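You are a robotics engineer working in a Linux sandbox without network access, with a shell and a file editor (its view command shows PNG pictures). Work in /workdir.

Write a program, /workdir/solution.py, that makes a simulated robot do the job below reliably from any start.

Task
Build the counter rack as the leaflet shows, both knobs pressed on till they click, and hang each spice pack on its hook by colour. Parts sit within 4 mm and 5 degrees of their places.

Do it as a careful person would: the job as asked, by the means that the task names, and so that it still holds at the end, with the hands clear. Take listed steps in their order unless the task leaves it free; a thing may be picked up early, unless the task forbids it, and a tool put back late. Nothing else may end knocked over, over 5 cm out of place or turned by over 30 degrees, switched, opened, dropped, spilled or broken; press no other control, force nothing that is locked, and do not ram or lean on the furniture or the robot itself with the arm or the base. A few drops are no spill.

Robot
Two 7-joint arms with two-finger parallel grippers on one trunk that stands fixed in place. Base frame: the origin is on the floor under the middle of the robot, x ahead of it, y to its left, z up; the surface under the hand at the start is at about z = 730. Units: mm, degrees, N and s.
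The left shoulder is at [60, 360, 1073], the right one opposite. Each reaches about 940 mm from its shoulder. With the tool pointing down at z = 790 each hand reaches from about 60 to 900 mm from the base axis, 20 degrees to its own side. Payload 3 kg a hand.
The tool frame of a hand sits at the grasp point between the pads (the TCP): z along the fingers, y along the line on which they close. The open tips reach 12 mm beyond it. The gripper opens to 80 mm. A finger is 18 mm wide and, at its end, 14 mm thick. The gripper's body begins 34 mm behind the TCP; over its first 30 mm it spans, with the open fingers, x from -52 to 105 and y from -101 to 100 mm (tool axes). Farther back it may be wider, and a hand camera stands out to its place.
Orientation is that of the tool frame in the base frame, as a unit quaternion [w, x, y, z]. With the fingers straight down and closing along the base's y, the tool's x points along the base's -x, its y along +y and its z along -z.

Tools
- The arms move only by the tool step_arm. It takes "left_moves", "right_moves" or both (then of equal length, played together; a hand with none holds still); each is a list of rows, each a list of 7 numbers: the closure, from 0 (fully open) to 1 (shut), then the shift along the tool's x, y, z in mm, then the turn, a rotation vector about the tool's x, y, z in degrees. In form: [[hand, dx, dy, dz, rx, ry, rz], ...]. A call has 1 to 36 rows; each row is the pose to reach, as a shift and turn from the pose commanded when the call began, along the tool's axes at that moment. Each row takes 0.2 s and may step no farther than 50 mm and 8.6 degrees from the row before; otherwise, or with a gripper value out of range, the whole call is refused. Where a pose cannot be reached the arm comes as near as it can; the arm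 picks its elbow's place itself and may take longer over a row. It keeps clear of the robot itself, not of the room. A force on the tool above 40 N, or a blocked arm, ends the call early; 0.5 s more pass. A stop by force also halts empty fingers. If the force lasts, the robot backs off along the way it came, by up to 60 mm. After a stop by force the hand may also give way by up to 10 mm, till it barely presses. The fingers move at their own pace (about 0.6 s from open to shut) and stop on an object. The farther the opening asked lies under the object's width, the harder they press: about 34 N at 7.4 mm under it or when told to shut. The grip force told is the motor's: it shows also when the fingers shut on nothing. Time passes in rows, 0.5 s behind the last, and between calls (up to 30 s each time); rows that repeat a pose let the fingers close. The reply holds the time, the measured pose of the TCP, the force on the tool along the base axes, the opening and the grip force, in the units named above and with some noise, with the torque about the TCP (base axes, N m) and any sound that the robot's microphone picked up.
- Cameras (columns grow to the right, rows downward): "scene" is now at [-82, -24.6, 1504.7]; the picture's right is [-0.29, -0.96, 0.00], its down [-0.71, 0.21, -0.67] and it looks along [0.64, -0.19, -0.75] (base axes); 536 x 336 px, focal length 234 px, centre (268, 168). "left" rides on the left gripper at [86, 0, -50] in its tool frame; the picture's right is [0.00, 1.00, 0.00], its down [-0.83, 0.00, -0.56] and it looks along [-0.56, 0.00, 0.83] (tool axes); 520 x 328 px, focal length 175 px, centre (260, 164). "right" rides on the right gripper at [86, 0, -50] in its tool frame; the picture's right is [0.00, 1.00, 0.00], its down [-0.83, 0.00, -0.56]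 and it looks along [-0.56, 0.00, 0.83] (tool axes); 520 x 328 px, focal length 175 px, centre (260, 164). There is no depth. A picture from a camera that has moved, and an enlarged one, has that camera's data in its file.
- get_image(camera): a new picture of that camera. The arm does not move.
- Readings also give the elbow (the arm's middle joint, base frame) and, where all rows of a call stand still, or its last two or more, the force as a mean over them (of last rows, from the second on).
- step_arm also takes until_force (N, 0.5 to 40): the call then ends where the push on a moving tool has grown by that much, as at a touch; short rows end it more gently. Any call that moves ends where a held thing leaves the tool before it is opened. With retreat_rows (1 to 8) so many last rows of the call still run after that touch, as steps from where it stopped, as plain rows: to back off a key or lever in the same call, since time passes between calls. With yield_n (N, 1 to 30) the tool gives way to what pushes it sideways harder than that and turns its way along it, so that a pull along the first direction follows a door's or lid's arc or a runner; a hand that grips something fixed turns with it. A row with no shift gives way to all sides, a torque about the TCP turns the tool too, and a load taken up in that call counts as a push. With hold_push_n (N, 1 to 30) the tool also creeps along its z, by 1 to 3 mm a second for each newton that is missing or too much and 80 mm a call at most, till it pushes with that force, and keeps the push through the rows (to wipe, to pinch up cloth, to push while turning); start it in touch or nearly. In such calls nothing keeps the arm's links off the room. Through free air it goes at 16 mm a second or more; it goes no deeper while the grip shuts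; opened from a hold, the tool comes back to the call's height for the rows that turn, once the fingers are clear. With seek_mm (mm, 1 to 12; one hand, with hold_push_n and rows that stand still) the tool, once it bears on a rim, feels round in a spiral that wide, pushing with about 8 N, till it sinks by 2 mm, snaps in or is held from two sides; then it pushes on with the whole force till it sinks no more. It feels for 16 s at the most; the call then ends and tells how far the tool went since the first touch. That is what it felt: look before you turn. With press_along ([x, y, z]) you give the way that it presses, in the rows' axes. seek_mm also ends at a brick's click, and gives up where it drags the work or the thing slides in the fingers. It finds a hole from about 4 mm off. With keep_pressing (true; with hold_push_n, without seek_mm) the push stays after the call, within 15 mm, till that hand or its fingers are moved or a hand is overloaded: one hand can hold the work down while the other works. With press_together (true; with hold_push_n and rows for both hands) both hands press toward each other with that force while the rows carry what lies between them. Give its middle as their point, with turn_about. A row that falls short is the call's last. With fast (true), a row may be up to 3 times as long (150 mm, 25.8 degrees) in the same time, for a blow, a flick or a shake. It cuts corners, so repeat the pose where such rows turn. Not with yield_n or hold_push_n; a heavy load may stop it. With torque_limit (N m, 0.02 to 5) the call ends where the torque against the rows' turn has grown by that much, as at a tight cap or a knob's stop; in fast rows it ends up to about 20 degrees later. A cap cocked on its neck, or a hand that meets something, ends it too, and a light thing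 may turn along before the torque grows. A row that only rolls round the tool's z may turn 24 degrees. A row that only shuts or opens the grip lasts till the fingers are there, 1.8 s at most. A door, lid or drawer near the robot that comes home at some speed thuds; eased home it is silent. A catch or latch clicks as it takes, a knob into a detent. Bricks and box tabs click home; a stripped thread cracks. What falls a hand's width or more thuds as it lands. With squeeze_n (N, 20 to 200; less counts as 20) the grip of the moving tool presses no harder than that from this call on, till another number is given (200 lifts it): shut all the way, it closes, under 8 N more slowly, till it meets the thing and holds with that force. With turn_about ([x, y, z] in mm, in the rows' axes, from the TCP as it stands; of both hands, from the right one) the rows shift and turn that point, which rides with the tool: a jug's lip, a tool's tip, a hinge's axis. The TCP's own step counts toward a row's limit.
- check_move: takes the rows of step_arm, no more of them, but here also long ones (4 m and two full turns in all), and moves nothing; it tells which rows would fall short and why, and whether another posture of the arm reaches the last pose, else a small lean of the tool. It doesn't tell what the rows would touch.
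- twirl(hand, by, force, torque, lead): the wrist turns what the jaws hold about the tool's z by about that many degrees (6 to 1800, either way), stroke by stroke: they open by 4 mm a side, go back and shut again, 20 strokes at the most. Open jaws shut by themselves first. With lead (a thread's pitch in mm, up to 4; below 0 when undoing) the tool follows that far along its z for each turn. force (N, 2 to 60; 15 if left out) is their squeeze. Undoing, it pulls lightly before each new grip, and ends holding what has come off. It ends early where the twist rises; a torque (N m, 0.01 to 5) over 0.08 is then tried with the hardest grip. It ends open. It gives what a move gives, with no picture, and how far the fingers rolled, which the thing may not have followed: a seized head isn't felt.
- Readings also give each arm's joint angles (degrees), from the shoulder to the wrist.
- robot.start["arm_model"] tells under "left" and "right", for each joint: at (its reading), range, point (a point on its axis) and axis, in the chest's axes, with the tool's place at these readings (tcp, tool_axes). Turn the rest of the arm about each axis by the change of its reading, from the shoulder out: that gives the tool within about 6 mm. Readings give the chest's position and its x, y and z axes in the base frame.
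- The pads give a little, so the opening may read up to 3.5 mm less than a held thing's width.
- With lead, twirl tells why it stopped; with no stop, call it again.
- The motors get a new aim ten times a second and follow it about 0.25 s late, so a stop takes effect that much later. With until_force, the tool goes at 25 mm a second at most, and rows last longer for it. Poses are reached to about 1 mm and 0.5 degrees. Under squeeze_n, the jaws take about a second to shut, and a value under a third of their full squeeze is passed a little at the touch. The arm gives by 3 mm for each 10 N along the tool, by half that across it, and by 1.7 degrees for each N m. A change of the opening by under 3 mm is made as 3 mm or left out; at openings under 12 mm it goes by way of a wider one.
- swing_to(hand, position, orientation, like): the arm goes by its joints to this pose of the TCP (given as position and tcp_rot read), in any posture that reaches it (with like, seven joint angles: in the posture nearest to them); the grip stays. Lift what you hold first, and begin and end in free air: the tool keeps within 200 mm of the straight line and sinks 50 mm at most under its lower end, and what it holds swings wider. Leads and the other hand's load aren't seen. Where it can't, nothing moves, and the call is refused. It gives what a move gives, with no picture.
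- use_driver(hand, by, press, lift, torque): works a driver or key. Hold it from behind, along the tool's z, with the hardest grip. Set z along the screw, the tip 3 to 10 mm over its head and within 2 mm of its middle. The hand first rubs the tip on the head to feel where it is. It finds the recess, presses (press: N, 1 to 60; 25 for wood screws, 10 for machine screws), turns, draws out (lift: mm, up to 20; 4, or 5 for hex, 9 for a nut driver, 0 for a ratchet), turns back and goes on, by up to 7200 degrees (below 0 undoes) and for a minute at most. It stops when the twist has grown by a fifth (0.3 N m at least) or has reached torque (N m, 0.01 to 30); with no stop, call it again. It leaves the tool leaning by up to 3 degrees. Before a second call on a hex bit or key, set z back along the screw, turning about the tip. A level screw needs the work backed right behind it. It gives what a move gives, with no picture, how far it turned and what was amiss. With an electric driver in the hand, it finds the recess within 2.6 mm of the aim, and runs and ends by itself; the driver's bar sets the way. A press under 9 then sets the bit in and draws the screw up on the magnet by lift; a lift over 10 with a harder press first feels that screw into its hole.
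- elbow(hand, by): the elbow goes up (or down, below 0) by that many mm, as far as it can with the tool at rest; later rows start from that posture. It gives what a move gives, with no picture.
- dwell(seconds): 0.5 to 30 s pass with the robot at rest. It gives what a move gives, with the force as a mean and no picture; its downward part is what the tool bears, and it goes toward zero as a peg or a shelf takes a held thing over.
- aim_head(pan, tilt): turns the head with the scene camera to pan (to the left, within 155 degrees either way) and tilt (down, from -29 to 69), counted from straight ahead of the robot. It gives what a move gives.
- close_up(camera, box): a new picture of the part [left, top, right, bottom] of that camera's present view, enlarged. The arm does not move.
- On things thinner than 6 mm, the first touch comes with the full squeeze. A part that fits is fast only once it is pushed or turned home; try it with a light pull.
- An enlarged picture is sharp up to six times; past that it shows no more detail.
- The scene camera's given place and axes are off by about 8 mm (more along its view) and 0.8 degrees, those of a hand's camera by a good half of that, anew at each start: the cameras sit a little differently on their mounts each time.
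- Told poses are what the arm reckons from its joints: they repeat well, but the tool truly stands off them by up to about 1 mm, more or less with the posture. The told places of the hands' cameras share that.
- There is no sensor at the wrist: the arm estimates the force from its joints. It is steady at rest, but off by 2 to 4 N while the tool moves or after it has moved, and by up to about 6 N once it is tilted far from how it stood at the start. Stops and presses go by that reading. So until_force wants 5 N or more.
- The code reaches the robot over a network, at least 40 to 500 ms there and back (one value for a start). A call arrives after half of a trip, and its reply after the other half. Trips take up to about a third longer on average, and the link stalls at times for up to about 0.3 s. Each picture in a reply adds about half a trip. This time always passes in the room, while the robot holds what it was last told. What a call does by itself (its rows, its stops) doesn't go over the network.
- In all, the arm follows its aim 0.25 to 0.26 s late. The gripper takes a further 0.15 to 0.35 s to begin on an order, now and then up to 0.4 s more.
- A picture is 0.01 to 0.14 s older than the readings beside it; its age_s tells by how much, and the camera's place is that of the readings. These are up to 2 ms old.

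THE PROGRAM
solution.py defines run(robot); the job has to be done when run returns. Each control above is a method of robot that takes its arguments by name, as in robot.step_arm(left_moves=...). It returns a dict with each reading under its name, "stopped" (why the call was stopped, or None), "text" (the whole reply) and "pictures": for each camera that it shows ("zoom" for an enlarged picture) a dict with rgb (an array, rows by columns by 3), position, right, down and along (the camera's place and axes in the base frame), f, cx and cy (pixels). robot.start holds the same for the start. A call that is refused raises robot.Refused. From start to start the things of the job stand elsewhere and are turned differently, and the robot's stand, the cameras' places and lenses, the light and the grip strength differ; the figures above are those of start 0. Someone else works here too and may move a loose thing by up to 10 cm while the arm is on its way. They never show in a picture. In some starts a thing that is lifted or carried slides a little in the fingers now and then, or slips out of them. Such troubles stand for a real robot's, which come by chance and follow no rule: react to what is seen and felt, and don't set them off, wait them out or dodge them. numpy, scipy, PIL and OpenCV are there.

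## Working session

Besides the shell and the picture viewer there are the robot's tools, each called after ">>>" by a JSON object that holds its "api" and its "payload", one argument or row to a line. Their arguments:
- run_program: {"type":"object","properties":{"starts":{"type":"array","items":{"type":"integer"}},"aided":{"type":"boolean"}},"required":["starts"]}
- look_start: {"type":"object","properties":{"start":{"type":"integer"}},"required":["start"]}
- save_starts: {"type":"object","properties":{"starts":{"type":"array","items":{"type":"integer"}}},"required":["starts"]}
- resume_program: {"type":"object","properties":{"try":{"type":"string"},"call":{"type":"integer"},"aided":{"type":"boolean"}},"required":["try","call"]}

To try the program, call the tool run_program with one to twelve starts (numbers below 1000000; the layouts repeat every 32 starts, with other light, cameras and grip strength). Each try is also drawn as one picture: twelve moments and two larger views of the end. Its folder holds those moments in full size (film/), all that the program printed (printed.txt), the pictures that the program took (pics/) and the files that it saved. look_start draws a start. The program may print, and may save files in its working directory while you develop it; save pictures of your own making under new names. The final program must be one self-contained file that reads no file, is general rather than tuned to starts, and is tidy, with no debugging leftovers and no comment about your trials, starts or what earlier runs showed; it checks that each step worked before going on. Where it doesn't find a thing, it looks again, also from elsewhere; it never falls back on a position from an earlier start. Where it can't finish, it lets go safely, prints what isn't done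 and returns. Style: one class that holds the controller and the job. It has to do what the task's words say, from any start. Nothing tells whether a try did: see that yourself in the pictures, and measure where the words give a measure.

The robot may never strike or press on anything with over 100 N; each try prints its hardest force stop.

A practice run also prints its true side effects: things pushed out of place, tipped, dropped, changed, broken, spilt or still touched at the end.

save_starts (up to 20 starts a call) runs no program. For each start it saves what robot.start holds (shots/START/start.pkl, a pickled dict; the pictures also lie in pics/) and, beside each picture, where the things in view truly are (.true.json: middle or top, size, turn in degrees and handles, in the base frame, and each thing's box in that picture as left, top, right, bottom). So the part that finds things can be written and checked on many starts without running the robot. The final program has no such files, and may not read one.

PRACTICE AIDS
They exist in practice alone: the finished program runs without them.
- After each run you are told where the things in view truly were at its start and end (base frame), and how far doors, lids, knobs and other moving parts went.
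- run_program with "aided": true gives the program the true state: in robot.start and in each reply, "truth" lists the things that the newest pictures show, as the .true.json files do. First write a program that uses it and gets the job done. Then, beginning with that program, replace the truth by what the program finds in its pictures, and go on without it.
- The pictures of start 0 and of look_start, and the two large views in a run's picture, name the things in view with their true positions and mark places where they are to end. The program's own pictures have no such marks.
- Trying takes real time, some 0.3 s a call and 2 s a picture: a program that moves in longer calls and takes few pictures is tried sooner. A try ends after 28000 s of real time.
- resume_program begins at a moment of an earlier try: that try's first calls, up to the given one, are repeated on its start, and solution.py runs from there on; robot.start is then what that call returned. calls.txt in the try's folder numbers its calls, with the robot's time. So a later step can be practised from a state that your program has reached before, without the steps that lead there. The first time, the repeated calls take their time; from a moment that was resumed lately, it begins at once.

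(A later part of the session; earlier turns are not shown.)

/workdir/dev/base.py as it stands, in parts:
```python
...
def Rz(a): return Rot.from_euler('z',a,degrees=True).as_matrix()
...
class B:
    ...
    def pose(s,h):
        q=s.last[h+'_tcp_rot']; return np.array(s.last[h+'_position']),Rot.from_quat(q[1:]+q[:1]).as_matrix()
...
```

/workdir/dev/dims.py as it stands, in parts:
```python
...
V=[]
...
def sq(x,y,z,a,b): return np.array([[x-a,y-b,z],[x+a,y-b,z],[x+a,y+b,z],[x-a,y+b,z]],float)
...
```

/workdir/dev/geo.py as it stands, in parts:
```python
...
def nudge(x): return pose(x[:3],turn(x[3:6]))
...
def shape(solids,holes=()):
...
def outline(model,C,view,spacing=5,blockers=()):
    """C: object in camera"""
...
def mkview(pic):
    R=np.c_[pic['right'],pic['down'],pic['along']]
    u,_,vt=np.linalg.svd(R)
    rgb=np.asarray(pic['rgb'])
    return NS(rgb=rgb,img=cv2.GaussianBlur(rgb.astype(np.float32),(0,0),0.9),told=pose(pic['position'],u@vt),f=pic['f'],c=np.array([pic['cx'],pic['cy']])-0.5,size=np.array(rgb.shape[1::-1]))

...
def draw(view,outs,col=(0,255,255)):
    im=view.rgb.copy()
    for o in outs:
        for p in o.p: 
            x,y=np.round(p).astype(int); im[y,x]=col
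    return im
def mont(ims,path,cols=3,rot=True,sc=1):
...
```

>>> {"api": "run_program", "payload": {
  "starts": [0,1,2,3],
  "aided": true
}}

```text
start 0: the program ran to its end; ended at 154 s after 95 calls; force stops 0; side effects: none; picture: runs/005_start0/film.png
truly, at the start (base frame, mm): rack post middle [620.0, -65.0, 833.0], turned -90.0 degrees; rack post middle [620.0, -495.0, 833.0], turned -90.0 degrees; hook rail middle [396.0, -280.0, 765.0], turned -90.0 degrees; display hook middle [531.0, -55.0, 756.0], turned -90.0 degrees; pepper pack middle [460.0, -520.0, 802.0], turned -90.0 degrees; display hook middle [445.0, 26.0, 745.0], turned 13.0 degrees; turmeric pack middle [550.0, -520.0, 802.0], turned -90.0 degrees; display hook middle [556.0, 0.0, 753.0], turned -36.0 degrees; chilli pack middle [460.0, -608.0, 802.0], turned -90.0 degrees; display hook middle [506.0, 136.0, 745.0], turned -115.0 degrees; cinnamon pack middle [550.0, -608.0, 802.0], turned -90.0 degrees; card sign middle [655.0, -280.0, 767.0], turned -90.0 degrees; post knob middle [393.0, -25.0, 750.0], turned 77.0 degrees; post knob middle [331.0, -415.0, 750.0], turned -167.0 degrees; kitchen scale tare button middle [664.0, 345.0, 779.0], slid to -0.0 (shut 0.0, open 2.0); rack foot middle [548.0, -280.0, 763.0], turned -90.0 degrees
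truly, at the end (base frame, mm): rack post middle [575.0, -140.0, 837.0], turned -90.0 degrees; hook rail middle [396.0, -280.0, 765.0], turned -90.0 degrees; display hook middle [531.0, -55.0, 756.0], turned -90.0 degrees; pepper pack middle [461.0, -454.0, 789.0], turned 90.0 degrees; display hook middle [445.0, 26.0, 745.0], turned 13.0 degrees; turmeric pack middle [550.0, -520.0, 802.0], turned -90.0 degrees; display hook middle [556.0, 0.0, 753.0], turned -36.0 degrees; chilli pack middle [460.0, -608.0, 802.0], turned -90.0 degrees; display hook middle [506.0, 136.0, 745.0], turned -115.0 degrees; cinnamon pack middle [550.0, -609.0, 802.0], turned -90.0 degrees; card sign middle [655.0, -280.0, 767.0], turned -90.0 degrees; post knob middle [575.0, -140.0, 931.0], turned 77.0 degrees; counter rack work board middle [505.0, -280.0, 753.0], turned -90.0 degrees; rack foot middle [548.0, -280.0, 763.0], turned -90.0 degrees; kitchen scale tare button middle [664.0, 345.0, 779.0], slid to -0.0 (shut 0.0, open 2.0); counter rack leaflet middle [841.0, -308.0, 863.0], turned -99.0 degrees
truly, parts that move: kitchen scale tare button slides from 0 (shut) to 2 (open) mm: -0 at the start, -0 to -0 on the way, -0 at the end
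ork board', (505.0, -280.0, 753.0)), ('rack foot', (548.0, -280.0, 763.0))} was {('kitchen scale tare button', (664.0, 345.0, 779.0)), ('marker pen', (660.0, 530.0, 769.0))}
132.0 chilli pack down w 0.0 g 25.3 F [-0.6, -1.9, 0.4] rel [ -0.6  19.7 -74.1] at [ -87.5 -328.    63. ] yaw -90.0 tilt 0 ["stopped in row 9 (right hand): the force on the tool changed by as much as was asked; the commanded pose now lies on the row's line, as far along as the tool got"]
133.2 chilli pack open w 25.0 g 0.1 F [-0.5, -1.8, 0.0] rel [ -0.6  19.7 -75.1] at [ -87.5 -328.    62. ] yaw -90.0 tilt 0 
134.7 cinnamon pack start w 25.0 g 0.0 F [-1.0, -1.7, -0.6] rel [  90.3   18.9 -227.3] at [   2.5 -328.    62. ] yaw -90.0 tilt 0 
137.4 cinnamon pack above w 25.0 g 0.0 F [-1.5, -0.7, 0.0] rel [  0.2  19.9 -97.5] at [   2.5 -328.    62. ] yaw -90.0 tilt 0 
   CHANGED {('counter rack work board', (505.0, -280.0, 753.0)), ('rack foot', (548.0, -280.0, 763.0))} was {('kitchen scale tare button', (664.0, 345.0, 779.0)), ('marker pen', (660.0, 530.0, 769.0))}
140.5 cinnamon pack grip w 2.2 g 34.1 F [-1.2, -1.0, -0.4] rel [  0.7  18.9 -55.6] at [   2.5 -328.    62. ] yaw -90.0 tilt 0 
142.9 cinnamon pack lift w 2.2 g 33.6 F [-1.2, -0.2, -0.1] rel [  0.5  18.5 -55.4] at [   3.5 -327.   235. ] yaw -90.0 tilt 0 
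   CHANGED {('kitchen scale tare button', (664.0, 345.0, 779.0)), ('marker pen', (660.0, 530.0, 769.0))} was {('counter rack work board', (505.0, -280.0, 753.0)), ('rack foot', (548.0, -280.0, 763.0))}
144.5 cinnamon pack carry w 2.2 g 34.4 F [0.5, -0.8, -0.6] rel [  0.3  18.6 -55.4] at [ -97.5 -328.   235. ] yaw -90.0 tilt 1 
146.0 cinnamon pack carry w 2.2 g 34.0 F [-1.1, -0.1, 0.5] rel [  0.2  18.5 -55.8] at [   2.5 -328.   234. ] yaw -90.0 tilt 1 
148.3 cinnamon pack pre w 2.2 g 34.0 F [0.6, -1.9, -0.1] rel [  0.5  18.9 -55.4] at [   3.5 -328.   103. ] yaw -90.0 tilt 0 
   CHANGED {('counter rack work board', (505.0, -280.0, 753.0)), ('rack foot', (548.0, -280.0, 763.0))} was {('kitchen scale tare button', (664.0, 345.0, 779.0)), ('marker pen', (660.0, 530.0, 769.0))}
152.3 cinnamon pack down w 2.2 g 34.3 F [1.3, -1.2, -1.6] rel [  0.2  18.8 -54.8] at [   2.5 -329.    63. ] yaw -90.0 tilt 0 ["stopped in row 17 (right hand): the force on the tool changed by as much as was asked; the commanded pose now lies on the row's line, as far along as the tool got"]
153.5 cinnamon pack open w 25.0 g 0.0 F [0.8, 0.4, 0.2] rel [  0.2  18.7 -55.8] at [   2.5 -329.    62. ] yaw -90.0 tilt 0

start 1: the program ran to its end; ended at 155 s after 95 calls; force stops 0; side effects: none; picture: runs/005_start1/film.png
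truly, at the start (base frame, mm): rack post middle [670.0, -65.0, 833.0], turned -90.0 degrees; rack post middle [670.0, -495.0, 833.0], turned -90.0 degrees; hook rail middle [473.0, -260.0, 761.0], turned -95.0 degrees; display hook middle [565.0, -75.0, 745.0], turned -14.0 degrees; pepper pack middle [510.0, -520.0, 802.0], turned -90.0 degrees; display hook middle [497.0, -25.0, 745.0], turned 24.0 degrees; turmeric pack middle [600.0, -520.0, 802.0], turned -90.0 degrees; display hook middle [581.0, 0.0, 756.0], turned -90.0 degrees; chilli pack middle [510.0, -608.0, 802.0], turned -90.0 degrees; display hook middle [434.0, 61.0, 745.0], turned 163.0 degrees; cinnamon pack middle [600.0, -608.0, 802.0], turned -90.0 degrees; card sign middle [705.0, -280.0, 767.0], turned -90.0 degrees; post knob middle [397.0, -173.0, 750.0], turned 152.0 degrees; post knob middle [409.0, -476.0, 750.0], turned -84.0 degrees; counter rack work board middle [555.0, -280.0, 753.0], turned -90.0 degrees; rack foot middle [598.0, -280.0, 763.0], turned -90.0 degrees
truly, at the end (base frame, mm): rack post middle [625.0, -140.0, 837.0], turned -90.0 degrees; rack post middle [625.0, -420.0, 837.0], turned -89.0 degrees; hook rail middle [473.0, -260.0, 761.0], turned -95.0 degrees; display hook middle [565.0, -75.0, 745.0], turned -14.0 degrees; pepper pack middle [510.0, -521.0, 802.0], turned -90.0 degrees; display hook middle [497.0, -25.0, 745.0], turned 24.0 degrees; turmeric pack middle [600.0, -520.0, 803.0], turned -90.0 degrees; display hook middle [581.0, 0.0, 756.0], turned -90.0 degrees; chilli pack middle [510.0, -607.0, 802.0], turned -90.0 degrees; display hook middle [434.0, 61.0, 745.0], turned 163.0 degrees; cinnamon pack middle [600.0, -591.0, 827.0], turned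 -90.0 degrees; card sign middle [705.0, -280.0, 767.0], turned -90.0 degrees; post knob middle [625.0, -140.0, 931.0], turned 152.0 degrees; rack foot middle [597.0, -280.0, 763.0], turned -90.0 degrees; counter rack work board middle [555.0, -280.0, 753.0], turned -90.0 degrees; counter rack leaflet middle [892.0, -312.0, 863.0], turned -100.0 degrees
0.7, 1.5, 0.0] rel [ -0.5  18.4 -54.5] at [-187.5 -328.   235. ] yaw -90.0 tilt 0 
128.3 chilli pack carry w 2.3 g 21.8 F [-0.6, 1.5, -1.2] rel [ -0.2  19.2 -55.2] at [ -87.5 -329.   235. ] yaw -90.0 tilt 0 
130.9 chilli pack pre w 2.3 g 22.1 F [0.7, 2.3, -0.4] rel [ -0.6  19.2 -55.3] at [ -88.5 -328.   103. ] yaw -90.0 tilt 0 
   CHANGED {('rack foot', (597.0, -280.0, 763.0)), ('counter rack work board', (555.0, -280.0, 753.0))} was set()
134.8 chilli pack down w 2.3 g 21.7 F [0.3, 0.6, 1.5] rel [ -0.2  19.6 -54.8] at [ -87.5 -327.    63. ] yaw -90.0 tilt 0 ["stopped in row 17 (right hand): the force on the tool changed by as much as was asked; the commanded pose now lies on the row's line, as far along as the tool got"]
136.1 chilli pack open w 25.3 g 0.0 F [0.7, 0.7, 1.1] rel [ -0.2  19.6 -55.7] at [ -87.5 -327.    62. ] yaw -90.0 tilt 0 
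137.8 cinnamon pack start w 25.3 g 0.1 F [0.3, 0.9, -1.1] rel [  91.1   18.7 -227.1] at [   2.5 -328.    62. ] yaw -90.0 tilt 0 
140.6 cinnamon pack above w 25.3 g 0.1 F [0.1, 1.4, 1.4] rel [ -1.4  17.9 -96.3] at [   2.5 -328.    62. ] yaw -90.0 tilt 0 
   CHANGED {('rack foot', (597.0, -280.0, 763.0)), ('counter rack work board', (555.0, -280.0, 753.0))} was set()
143.8 cinnamon pack grip w 2.3 g 22.2 F [0.5, 1.0, -0.1] rel [ -0.4  19.2 -54.9] at [   1.5 -328.    63. ] yaw -90.0 tilt 0 
146.3 cinnamon pack lift w 2.3 g 21.5 F [0.4, 0.8, 0.3] rel [  0.9  18.4 -55.9] at [   2.5 -329.   234. ] yaw -90.0 tilt 1 
147.8 cinnamon pack carry w 2.3 g 22.2 F [1.5, 1.0, 0.6] rel [  0.1  18.8 -55.9] at [ -97.5 -328.   234. ] yaw -90.0 tilt 0 
149.3 cinnamon pack carry w 2.3 g 22.4 F [-1.0, 0.4, -0.4] rel [ -0.1  19.2 -55.5] at [   2.5 -328.   235. ] yaw -90.0 tilt 0 
   CHANGED {('rack foot', (597.0, -280.0, 763.0))} was set()
151.8 cinnamon pack pre w 2.3 g 22.2 F [-0.1, 0.9, 0.0] rel [ -0.5  18.  -55.7] at [   2.5 -329.   102. ] yaw -90.0 tilt 1 
   CHANGED {('counter rack work board', (555.0, -280.0, 753.0))} was set()
153.2 cinnamon pack down w 2.3 g 21.8 F [0.5, 0.6, 2.0] rel [ -0.2  18.7 -56.2] at [   2.5 -329.    98. ] yaw -90.0 tilt 1 ["stopped in row 3 (right hand): the force on the tool changed by as much as was asked; the commanded pose now lies on the row's line, as far along as the tool got"]
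154.4 cinnamon pack open w 25.3 g 0.1 F [0.6, 0.7, 2.1] rel [ -0.2  36.7 -67.1] at [   2.5 -311.    87. ] yaw -90.0 tilt 19 
   CHANGED {('turmeric pack', (600.0, -520.0, 803.0))} was {('turmeric pack', (600.0, -520.0, 802.0))}

start 2: the program ran to its end; ended at 156 s after 95 calls; force stops 0; side effects: none; picture: runs/005_start2/film.png
truly, at the start (base frame, mm): rack post middle [670.0, -115.0, 833.0], turned -90.0 degrees; rack post middle [670.0, -545.0, 833.0], turned -90.0 degrees; hook rail middle [473.0, -369.0, 760.0], turned -95.0 degrees; display hook middle [581.0, -105.0, 756.0], turned -90.0 degrees; pepper pack middle [510.0, -570.0, 802.0], turned -90.0 degrees; display hook middle [496.0, -50.0, 756.0], turned -90.0 degrees; turmeric pack middle [600.0, -570.0, 802.0], turned -90.0 degrees; display hook middle [555.0, 4.0, 745.0], turned 178.0 degrees; chilli pack middle [510.0, -658.0, 802.0], turned -90.0 degrees; display hook middle [464.0, 50.0, 745.0], turned -155.0 degrees; cinnamon pack middle [600.0, -658.0, 802.0], turned -90.0 degrees; card sign middle [705.0, -330.0, 767.0], turned -90.0 degrees; post knob middle [455.0, -144.0, 750.0], turned -22.0 degrees; post knob middle [385.0, -615.0, 750.0], turned -43.0 degrees; counter rack work board middle [555.0, -330.0, 753.0], turned -90.0 degrees; rack foot middle [598.0, -330.0, 763.0], turned -90.0 degrees
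truly, at the end (base frame, mm): rack post middle [625.0, -190.0, 837.0], turned -82.0 degrees; rack post middle [523.0, -490.0, 758.0], turned -119.0 degrees; hook rail middle [473.0, -369.0, 760.0], turned -96.0 degrees; display hook middle [581.0, -105.0, 756.0], turned -90.0 degrees; pepper pack middle [510.0, -569.0, 802.0], turned -90.0 degrees; display hook middle [496.0, -50.0, 756.0], turned -90.0 degrees; turmeric pack middle [600.0, -570.0, 802.0], turned -90.0 degrees; display hook middle [555.0, 4.0, 745.0], turned 178.0 degrees; chilli pack middle [510.0, -658.0, 802.0], turned -90.0 degrees; display hook middle [464.0, 50.0, 745.0], turned -155.0 degrees; cinnamon pack middle [600.0, -657.0, 802.0], turned -90.0 degrees; card sign middle [705.0, -330.0, 767.0], turned -90.0 degrees; post knob middle [625.0, -190.0, 931.0], turned -22.0 degrees; counter rack work board middle [555.0, -330.0, 753.0], turned -90.0 degrees; rack foot middle [598.0, -330.0, 763.0], turned -90.0 degrees
1] rel [ -0.4  19.3 -56. ] at [ -87.5 -328.   234. ] yaw -90.0 tilt 0 
127.5 chilli pack carry w 2.0 g 38.0 F [1.8, 0.5, -0.6] rel [  0.1  19.5 -55.3] at [-187.5 -327.   235. ] yaw -90.0 tilt 0 
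128.9 chilli pack carry w 2.0 g 37.9 F [0.8, -1.0, -0.2] rel [ -0.2  19.  -56.1] at [ -87.5 -328.   234. ] yaw -90.0 tilt 0 
131.2 chilli pack pre w 2.0 g 38.0 F [0.6, -0.6, -0.6] rel [  0.   19.3 -56.1] at [ -87.5 -328.   102. ] yaw -90.0 tilt 0 
   CHANGED {('rack foot', (598.0, -330.0, 763.0)), ('counter rack work board', (555.0, -330.0, 753.0))} was set()
135.2 chilli pack down w 2.0 g 38.1 F [0.5, 0.9, -0.7] rel [ -0.3  18.5 -55.2] at [ -87.5 -329.    63. ] yaw -90.0 tilt 0 ["stopped in row 17 (right hand): the force on the tool changed by as much as was asked; the commanded pose now lies on the row's line, as far along as the tool got"]
136.4 chilli pack open w 25.0 g 0.1 F [0.7, 0.8, -1.0] rel [ -0.3  19.4 -56.1] at [ -87.5 -328.    62. ] yaw -90.0 tilt 0 
138.0 cinnamon pack start w 25.0 g 0.0 F [0.7, 0.0, -1.8] rel [  89.8   18.4 -227.7] at [   2.5 -328.    62. ] yaw -90.0 tilt 0 
140.7 cinnamon pack above w 25.0 g 0.0 F [1.0, -0.2, -1.4] rel [ -0.3  19.3 -95.5] at [   2.5 -328.    62. ] yaw -90.0 tilt 0 
   CHANGED {('counter rack work board', (555.0, -330.0, 753.0)), ('rack foot', (598.0, -330.0, 763.0))} was set()
143.5 cinnamon pack grip w 2.0 g 37.9 F [1.5, 0.3, -1.2] rel [  0.   19.6 -54.7] at [   2.5 -328.    63. ] yaw -90.0 tilt 0 
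145.9 cinnamon pack lift w 2.0 g 38.0 F [1.8, -0.7, -1.4] rel [ -0.7  20.  -55.4] at [   1.5 -326.   235. ] yaw -90.0 tilt 0 
147.3 cinnamon pack carry w 2.0 g 38.6 F [0.1, -0.5, -0.4] rel [  0.7  19.7 -55.5] at [ -96.5 -327.   234. ] yaw -90.0 tilt 0 
148.7 cinnamon pack carry w 2.0 g 37.8 F [-0.6, 0.8, -1.3] rel [  0.   19.5 -55.4] at [   2.5 -327.   234. ] yaw -90.0 tilt 0 
   CHANGED {('counter rack work board', (555.0, -330.0, 753.0)), ('rack foot', (598.0, -330.0, 763.0))} was set()
151.0 cinnamon pack pre w 2.0 g 37.5 F [0.4, 1.0, -0.3] rel [ -0.4  20.  -55.2] at [   1.5 -327.   103. ] yaw -90.0 tilt 0 
155.1 cinnamon pack down w 2.0 g 38.1 F [0.2, -0.8, -0.9] rel [  0.2  20.  -54.4] at [   3.5 -327.    63. ] yaw -90.0 tilt 0 ["stopped in row 17 (right hand): the force on the tool changed by as much as was asked; the commanded pose now lies on the row's line, as far along as the tool got"]
156.3 cinnamon pack open w 25.0 g 0.0 F [0.7, -0.6, -1.1] rel [  0.3  19.4 -55.4] at [   2.5 -327.    62. ] yaw -90.0 tilt 0

start 3: the program ran to its end; ended at 156 s after 95 calls; force stops 0; side effects: none; picture: runs/005_start3/film.png
truly, at the start (base frame, mm): rack post middle [620.0, -65.0, 833.0], turned -90.0 degrees; rack post middle [620.0, -495.0, 833.0], turned -90.0 degrees; hook rail middle [396.0, -280.0, 765.0], turned -90.0 degrees; display hook middle [522.0, -59.0, 753.0], turned 98.0 degrees; pepper pack middle [460.0, -520.0, 802.0], turned -90.0 degrees; display hook middle [446.0, 0.0, 756.0], turned -90.0 degrees; turmeric pack middle [550.0, -520.0, 802.0], turned -90.0 degrees; display hook middle [555.0, 59.0, 745.0], turned 161.0 degrees; chilli pack middle [460.0, -608.0, 802.0], turned -90.0 degrees; display hook middle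 [446.0, 55.0, 756.0], turned -90.0 degrees; cinnamon pack middle [550.0, -608.0, 802.0], turned -90.0 degrees; card sign middle [655.0, -280.0, 767.0], turned -90.0 degrees; post knob middle [442.0, -129.0, 750.0], turned 159.0 degrees; post knob middle [423.0, -472.0, 750.0], turned -113.0 degrees; rack foot middle [548.0, -280.0, 763.0], turned -90.0 degrees; counter rack work board middle [505.0, -280.0, 753.0], turned -90.0 degrees
truly, at the end (base frame, mm): rack post middle [575.0, -140.0, 837.0], turned -90.0 degrees; rack post middle [575.0, -420.0, 837.0], turned -90.0 degrees; hook rail middle [396.0, -280.0, 765.0], turned -90.0 degrees; display hook middle [522.0, -59.0, 753.0], turned 98.0 degrees; pepper pack middle [461.0, -520.0, 802.0], turned -90.0 degrees; display hook middle [446.0, 0.0, 756.0], turned -90.0 degrees; turmeric pack middle [550.0, -520.0, 802.0], turned -90.0 degrees; display hook middle [555.0, 59.0, 745.0], turned 161.0 degrees; chilli pack middle [460.0, -608.0, 802.0], turned -90.0 degrees; display hook middle [446.0, 55.0, 756.0], turned -90.0 degrees; cinnamon pack middle [550.0, -608.0, 802.0], turned -90.0 degrees; card sign middle [655.0, -280.0, 767.0], turned -90.0 degrees; post knob middle [575.0, -140.0, 931.0], turned 160.0 degrees; counter rack work board middle [505.0, -280.0, 753.0], turned -90.0 degrees; rack foot middle [547.0, -280.0, 763.0], turned -90.0 degrees; counter rack leaflet middle [811.0, -309.0, 863.0], turned -87.0 degrees
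truly, parts that move: kitchen scale tare button slides from 0 (shut) to 2 (open) mm: -0 at the start, -0 to -0 on the way, -0 at the end
ck foot', (547.0, -280.0, 763.0)), ('counter rack work board', (505.0, -280.0, 753.0))} was {('marker pen', (660.0, 530.0, 769.0)), ('kitchen scale tare button', (664.0, 345.0, 779.0))}
132.9 chilli pack down w 2.1 g 34.0 F [1.0, 0.2, 0.7] rel [ -0.1  19.5 -53.7] at [ -87.5 -328.    63. ] yaw -90.0 tilt 0 ["stopped in row 17 (right hand): the force on the tool changed by as much as was asked; the commanded pose now lies on the row's line, as far along as the tool got"]
134.2 chilli pack open w 25.1 g 0.1 F [1.2, 0.0, 0.3] rel [ -0.1  19.4 -54.7] at [ -87.5 -328.    62. ] yaw -90.0 tilt 0 
135.9 cinnamon pack start w 25.1 g 0.0 F [0.1, -0.1, 0.6] rel [  90.4   19.3 -228.2] at [   2.5 -328.    62. ] yaw -90.0 tilt 0 
138.6 cinnamon pack above w 25.1 g 0.1 F [0.1, 1.4, 1.3] rel [  0.   19.1 -96.1] at [   2.5 -328.    62. ] yaw -90.0 tilt 0 
   CHANGED {('rack foot', (547.0, -280.0, 763.0)), ('counter rack work board', (505.0, -280.0, 753.0))} was {('marker pen', (660.0, 530.0, 769.0)), ('kitchen scale tare button', (664.0, 345.0, 779.0))}
141.9 cinnamon pack grip w 2.1 g 34.0 F [0.6, 1.1, 0.3] rel [  0.6  19.  -55.4] at [   3.5 -328.    63. ] yaw -90.0 tilt 0 
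144.6 cinnamon pack lift w 2.1 g 33.9 F [-1.2, -0.9, -0.7] rel [  0.5  18.7 -56.2] at [   2.5 -328.   234. ] yaw -90.0 tilt 0 
   CHANGED {('marker pen', (660.0, 530.0, 769.0)), ('kitchen scale tare button', (664.0, 345.0, 779.0))} was {('rack foot', (547.0, -280.0, 763.0)), ('counter rack work board', (505.0, -280.0, 753.0))}
146.2 cinnamon pack carry w 2.1 g 33.6 F [1.5, 0.0, -0.9] rel [  0.6  19.1 -56.1] at [ -96.5 -328.   234. ] yaw -90.0 tilt 0 
147.7 cinnamon pack carry w 2.1 g 34.2 F [1.0, -1.1, 1.0] rel [  0.5  18.8 -56.1] at [   3.5 -328.   234. ] yaw -90.0 tilt 0 
150.2 cinnamon pack pre w 2.1 g 34.5 F [1.2, -1.0, -0.8] rel [ -0.1  19.5 -55.4] at [   2.5 -327.   103. ] yaw -90.0 tilt 0 
   CHANGED {('rack foot', (547.0, -280.0, 763.0)), ('counter rack work board', (505.0, -280.0, 753.0))} was {('marker pen', (660.0, 530.0, 769.0)), ('kitchen scale tare button', (664.0, 345.0, 779.0))}
154.2 cinnamon pack down w 2.1 g 33.9 F [1.4, 1.0, -1.5] rel [  0.4  18.4 -55.4] at [   3.5 -329.    63. ] yaw -90.0 tilt 0 ["stopped in row 17 (right hand): the force on the tool changed by as much as was asked; the commanded pose now lies on the row's line, as far along as the tool got"]
155.5 cinnamon pack open w 25.1 g 0.1 F [1.5, 0.8, -0.9] rel [  0.4  19.3 -56.5] at [   2.5 -328.    62. ] yaw -90.0 tilt 0
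```

```bash
cd /workdir; f(){ grep -v CHANGED runs/005_start$1/printed.txt | grep -E "$2" | sed 's/\["stopped in row \([0-9]*\) (right hand): the force on the tool changed.*got"/STOP\1/; s/  */ /g'; }; f 0 'post|pepper|chilli' | grep -v -E 'start|above|carry'; echo; f 2 'rack post'; grep CHANGED runs/005_start*/printed.txt | grep -E "hook|knob|pack|sign|post" | cut -c1-260
```

```text
12.1 rack post grip w 13.1 g 34.3 F [0.0, -1.0, -0.4] rel [ 0.5 -0.6 -64.1] at [ 72.5 215. 94. ] yaw -90.0 tilt 0 
14.0 rack post lift w 12.8 g 34.3 F [-0.4, -0.7, -1.9] rel [ -0.3 -0.3 -64.5] at [ 72.5 215. 195. ] yaw -90.0 tilt 1 
19.3 rack post pre w 12.8 g 33.9 F [-1.3, -1.4, -1.4] rel [ 0.1 -0.8 -64.5] at [ 27.5 139. 150. ] yaw -90.0 tilt 0 
23.6 rack post down w 12.8 g 34.1 F [1.3, -1.9, -0.4] rel [ 0. 0.2 -64.2] at [ 28.5 140. 98. ] yaw -90.0 tilt 1 
25.0 rack post open w 40.0 g 0.0 F [1.3, -2.1, -0.2] rel [ -1. 0.2 -65.2] at [ 27.5 140. 97. ] yaw -90.0 tilt 0 
34.8 rack post grip w 13.1 g 33.2 F [0.2, -2.1, -0.2] rel [ -0.1 0.2 -63.5] at [ 72.5 -216. 94. ] yaw -90.0 tilt 1 
36.7 rack post lift w 12.8 g 34.1 F [-0.2, -1.7, -1.6] rel [ -1.1 -1.2 -68. ] at [ 71.5 -216. 193. ] yaw -91.0 tilt 1 
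41.9 rack post pre w 12.8 g 34.0 F [-0.3, -1.4, -1.2] rel [ -0.9 -0.8 -67.4] at [ 26.5 -141. 146. ] yaw -91.0 tilt 1 
46.5 rack post down w 12.8 g 33.5 F [-1.3, -1.0, -0.2] rel [ -0.6 0. -67. ] at [ 27.5 -140. 98. ] yaw -91.0 tilt 0 STOP18]
47.7 rack post open w 39.7 g 0.0 F [-1.2, -1.0, -0.3] rel [ -0.6 0. -68. ] at [ 27.5 -140. 97. ] yaw -91.0 tilt 0 
57.0 post knob grip w 19.2 g 33.7 F [0.5, -1.4, -1.5] rel [-0.5 -0.1 -5.6] at [-154.5 255. 10. ] yaw 77.0 tilt 0 
60.3 post knob lift w 19.2 g 33.7 F [0.2, -1.0, -1.7] rel [-0.5 0.3 -6.1] at [-154.5 255. 254. ] yaw 77.0 tilt 0 
65.1 post knob pre w 19.2 g 33.9 F [-1.1, -1.7, 0.5] rel [-0.7 0.1 -5.3] at [ 27.5 140. 242. ] yaw 77.0 tilt 0 
69.3 post knob down w 19.2 g 33.5 F [-0.8, -2.2, -0.5] rel [-0.6 -0.1 -6. ] at [ 26.5 140. 191. ] yaw 77.0 tilt 0 
70.6 post knob open w 40.0 g 0.0 F [0.9, -2.6, -1.5] rel [ 0.6 -0.1 -5.2] at [ 27.5 140. 191. ] yaw 77.0 tilt 0 ['heard: snap']
81.8 post knob grip w 19.2 g 34.4 F [-0.5, -1.1, -0.1] rel [-0.4 -0.1 -6.6] at [-216.5 -135. 10. ] yaw -167.0 tilt 0 
85.0 post knob lift w 19.2 g 34.2 F [-0.6, -2.0, -0.6] rel [-1.1 -0.7 -6.3] at [-217.5 -134. 254. ] yaw -167.0 tilt 1 
90.6 post knob pre w 19.2 g 34.4 F [-0.2, -1.9, -0.5] rel [-1. -0.1 -6.5] at [ 27.5 -140. 241. ] yaw -167.0 tilt 0 
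94.8 post knob down w 19.2 g 34.0 F [-0.4, -0.6, 3.5] rel [-1. -0.4 -6.4] at [ 26.5 -141. 191. ] yaw -167.0 tilt 1 
96.0 post knob open w 40.0 g 0.0 F [0.1, -0.3, 1.5] rel [-0.1 0.3 -5.1] at [ 27.5 -140. 191. ] yaw -167.0 tilt 0 ['heard: snap']
105.0 pepper pack grip w 2.2 g 34.4 F [-1.3, -1.0, 1.2] rel [ 0.3 18.3 -55.3] at [ -86.5 -240. 63. ] yaw -90.0 tilt 0 
107.4 pepper pack lift w 2.2 g 34.0 F [-1.5, -1.0, -0.2] rel [ 0.5 18.9 -55.6] at [ -87.5 -240. 234. ] yaw -90.0 tilt 0 
112.6 pepper pack pre w 2.2 g 34.0 F [-2.1, -0.1, 0.3] rel [ 0.4 18.3 -56.1] at [ -87.5 -241. 102. ] yaw -90.0 tilt 0 
113.9 pepper pack down w 2.2 g 33.7 F [-1.1, -1.5, 1.3] rel [ 1. 18.7 -56.2] at [ -86.5 -241. 98. ] yaw -90.0 tilt 0 STOP3]
115.1 pepper pack open w 25.0 g 0.2 F [-0.8, -1.5, 0.9] rel [ 1. 85.7 -105.2] at [ -86.5 -174. 49. ] yaw 90.0 tilt 112 
122.7 chilli pack grip w 2.2 g 34.0 F [-0.8, 0.4, -0.8] rel [ 0.8 18.5 -54.4] at [ -86.5 -328. 63. ] yaw -90.0 tilt 0 
124.0 chilli pack lift w 0.0 g 25.3 F [-0.4, -0.4, -1.1] rel [ -0.6 18.4 -135.5] at [ -87.5 -328. 62. ] yaw -90.0 tilt 0 ['stopped in row 5 (right hand): the held thing left the tool; the commanded pose is now the measured one']
129.5 chilli pack pre w 0.0 g 26.0 F [-1.2, -0.3, 0.9] rel [ -0.4 19.2 -96.2] at [ -87.5 -328. 62. ] yaw -90.0 tilt 0 
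132.0 chilli pack down w 0.0 g 25.3 F [-0.6, -1.9, 0.4] rel [ -0.6 19.7 -74.1] at [ -87.5 -328. 63. ] yaw -90.0 tilt 0 STOP9]
133.2 chilli pack open w 25.0 g 0.1 F [-0.5, -1.8, 0.0] rel [ -0.6 19.7 -75.1] at [ -87.5 -328. 62. ] yaw -90.0 tilt 0 

7.0 rack post start w 80.0 g 0.1 F [0.0, -0.4, 0.1] rel [ 262.9 214.2 -166.8] at [ 72.5 215. 93. ] yaw -90.0 tilt 0 
10.4 rack post above w 40.0 g 0.0 F [0.6, 0.4, -1.4] rel [ -0.9 0. -105.2] at [ 72.5 215. 93. ] yaw -90.0 tilt 0 
13.4 rack post grip w 13.0 g 38.4 F [-0.7, 0.3, -2.8] rel [ -0.7 0.8 -63.9] at [ 72.5 215. 94. ] yaw -90.0 tilt 0 
15.3 rack post lift w 13.0 g 37.6 F [0.7, -0.6, -0.9] rel [ -0.4 0.6 -64.1] at [ 71.5 216. 196. ] yaw -89.0 tilt 0 
17.1 rack post carry w 13.0 g 38.2 F [0.5, 1.3, -0.3] rel [ -0.9 -0.1 -64.6] at [-73.5 140. 195. ] yaw -82.0 tilt 0 
18.5 rack post carry w 13.0 g 37.9 F [0.3, 0.3, -1.5] rel [ -0.9 -0.4 -64.2] at [ 27.5 140. 196. ] yaw -82.0 tilt 0 
20.3 rack post pre w 13.0 g 38.2 F [0.4, 0.1, -1.3] rel [ -0.8 0.2 -64.8] at [ 26.5 140. 149. ] yaw -82.0 tilt 0 
24.5 rack post down w 13.0 g 38.3 F [1.7, -0.2, -1.4] rel [ -0.4 -0.2 -64.1] at [ 27.5 140. 98. ] yaw -82.0 tilt 0 
25.7 rack post open w 40.0 g 0.1 F [1.0, -0.8, -2.5] rel [ -0.1 0.4 -63.8] at [ 27.5 140. 98. ] yaw -82.0 tilt 0 
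26.9 rack post start w 40.0 g 0.0 F [1.5, 0.6, -1.0] rel [ -0.2 0.8 -161.7] at [ 27.5 140. 98. ] yaw -82.0 tilt 0 
31.9 rack post above w 40.0 g 0.0 F [0.7, 0.0, -0.8] rel [ 0.7 0.6 -104.9] at [ 72.5 -215. 93. ] yaw -90.0 tilt 0 
34.9 rack post grip w 13.0 g 38.1 F [-0.9, 1.5, 0.1] rel [ 0.1 -0.1 -65.7] at [ 72.5 -215. 93. ] yaw -90.0 tilt 0 
36.7 rack post lift w 13.0 g 37.9 F [0.5, 0.3, -1.3] rel [ 0.6 -0.3 -65.6] at [ 72.5 -215. 194. ] yaw -89.0 tilt 0 
38.1 rack post carry w 0.0 g 29.3 F [1.3, -0.5, -1.2] rel [ -36.2 11.3 -207.8] at [ -68.5 -150. 52. ] yaw -91.0 tilt 60 ['heard: thud', 'stopped in row 5 (right hand): the held thing left the tool; the commanded pose is now the measured one']
39.4 rack post carry w 0.0 g 29.1 F [-0.1, 0.4, -0.4] rel [-101.6 -21.3 -241.9] at [ -74.5 -161. 18. ] yaw -120.0 tilt 83 
41.2 rack post pre w 0.0 g 30.0 F [0.6, -0.1, -1.2] rel [-102.2 -21.1 -195.9] at [ -74.5 -161. 18. ] yaw -120.0 tilt 83 
45.4 rack post down w 0.0 g 29.2 F [-0.5, 0.7, 1.0] rel [-101.7 -20.3 -144.5] at [ -74.5 -161. 18. ] yaw -120.0 tilt 83 
46.8 rack post open w 40.0 g 0.0 F [-0.4, 0.6, 1.1] rel [-101.8 -20.3 -144.3] at [ -74.5 -161. 18. ] yaw -120.0 tilt 83 
runs/005_start0/printed.txt:   CHANGED {('rack post', (575.0, -140.0, 838.0))} was {('rack post', (575.0, -140.0, 837.0))}
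runs/005_start0/printed.txt:   CHANGED {('rack post', (575.0, -140.0, 837.0))} was {('rack post', (575.0, -140.0, 838.0))}
runs/005_start1/printed.txt:   CHANGED {('rack post', (625.0, -420.0, 837.0))} was {('rack post', (625.0, -420.0, 838.0))}
runs/005_start1/printed.txt:   CHANGED {('turmeric pack', (600.0, -520.0, 803.0))} was {('turmeric pack', (600.0, -520.0, 802.0))}
runs/005_start2/printed.txt:   CHANGED {('rack post', (625.0, -190.0, 837.0))} was {('rack post', (625.0, -190.0, 838.0))}
runs/005_start2/printed.txt:   CHANGED {('rack post', (523.0, -490.0, 758.0))} was {('rack post', (523.0, -491.0, 758.0))}
runs/005_start3/printed.txt:   CHANGED {('pepper pack', (462.0, -520.0, 803.0))} was {('pepper pack', (460.0, -520.0, 802.0))}
runs/005_start3/printed.txt:   CHANGED {('pepper pack', (459.0, -520.0, 802.0))} was {('pepper pack', (462.0, -520.0, 803.0))}
```

```bash
cd /workdir/dev; cat > dims5.py <<'E'
from dims2 import *
import json
from PIL import Image
def load(p):
    d=json.load(open(p+'.json')); d['rgb']=np.array(Image.open(p+'.png').convert('RGB')); v=mkview(d); v.rgb=(255*(v.rgb/255.)**.6).astype(np.uint8); return v
P='/workdir/runs/003_start0/pics/'
def hand(w):
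    B=[box(-9,9,0,14,-7,12),box(-10,10,5,21,-16,-7),box(-11,11,10,27,-36,-16)]
    B=[b*[1,s,1]+[0,s*w/2,0] for b in B for s in (1,-1)]+[box(-19,19,-101,101,-64,-34),box(-32,32,-104,104,-104,-64),box(-53,-25,-20,20,-90,-42),box(70,106,-22,22,-85,-47),box(20,80,-10,10,-100,-60),box(-55,55,-55,55,-290,-100)]
    return shape([(b,'x') for b in B])
ims=[]
D=np.diag([-1.,1,-1])
for f,R,w in (('035_zoom',D,80),('040_zoom',Rz(90)@D,0)):
    v=load(P+f); ims.append(draw(v,[outline(hand(w),inv(v.told)@pose([400,-400,1048],R),v,3)]))
Rm=np.load('Rm.npy'); m=np.load('mount.npy')
B=[box(-5,5,-7,7,0,12)+[107.5,s*70,0] for s in (1,-1)]+[box(-12,12,-4,4,0,8)+[-152.5,s*64,0] for s in (1,-1)]+[box(-59,59,-166.5,166.5,0,3)]+[box(-10.5,10.5,-10.5,10.5,0,16)+[x,y,0] for x,y in ((7.5,225),(7.5,280),(-77.5,280),(-77.5,335))]+[box(-5,5,-25,25,0,88)+[-87.5,-240,0]]
M=shape([(b,'x') for b in B],[(sq(-87.5,-240,36,7,26),(0,0,1),'x')])
for k in (5,19,42+7*4+3,42+35+2):
    v=V[k]; v.f*=1+m[6]/100; cam=v.tool@pose([86,0,-50],Rm)@nudge(m); ims.append(draw(v,[outline(M,inv(cam)@pose([546.2,-279.7,740.2]),v,3)]))
v=load('/workdir/shots/10/pics/000_right'); im=draw(v,[outline(M,inv(v.told)@pose([647.5,-330,740]),v,3)]); ims.append(cv2.resize(im[80:162,240:370],None,fx=4,fy=4))
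v=load('/workdir/runs/002_start0/pics/005_zoom')
src=np.float32([[957-804,786-504],[1455-804,746-504],[1455-804,909-504],[966-804,951-504]])/1.5
H=cv2.getPerspectiveTransform(src,np.float32([[20,0],[980,0],[980,315],[20,315]])); w=cv2.warpPerspective(v.rgb,H,(1040,328))
for x in (22.5,-5,-32.5,36.5): w[int(round((52.5-x)*3)),::4]=(0,255,255)
for y in (-100,100): w[::4,int(500+3*y)]=(0,255,255)
ims+=[w[::-1,519::-1],w[::-1,:519:-1]]
mont(ims,'/tmp/a.png')
E
python3 dims5.py
```

```text
(no output)
```

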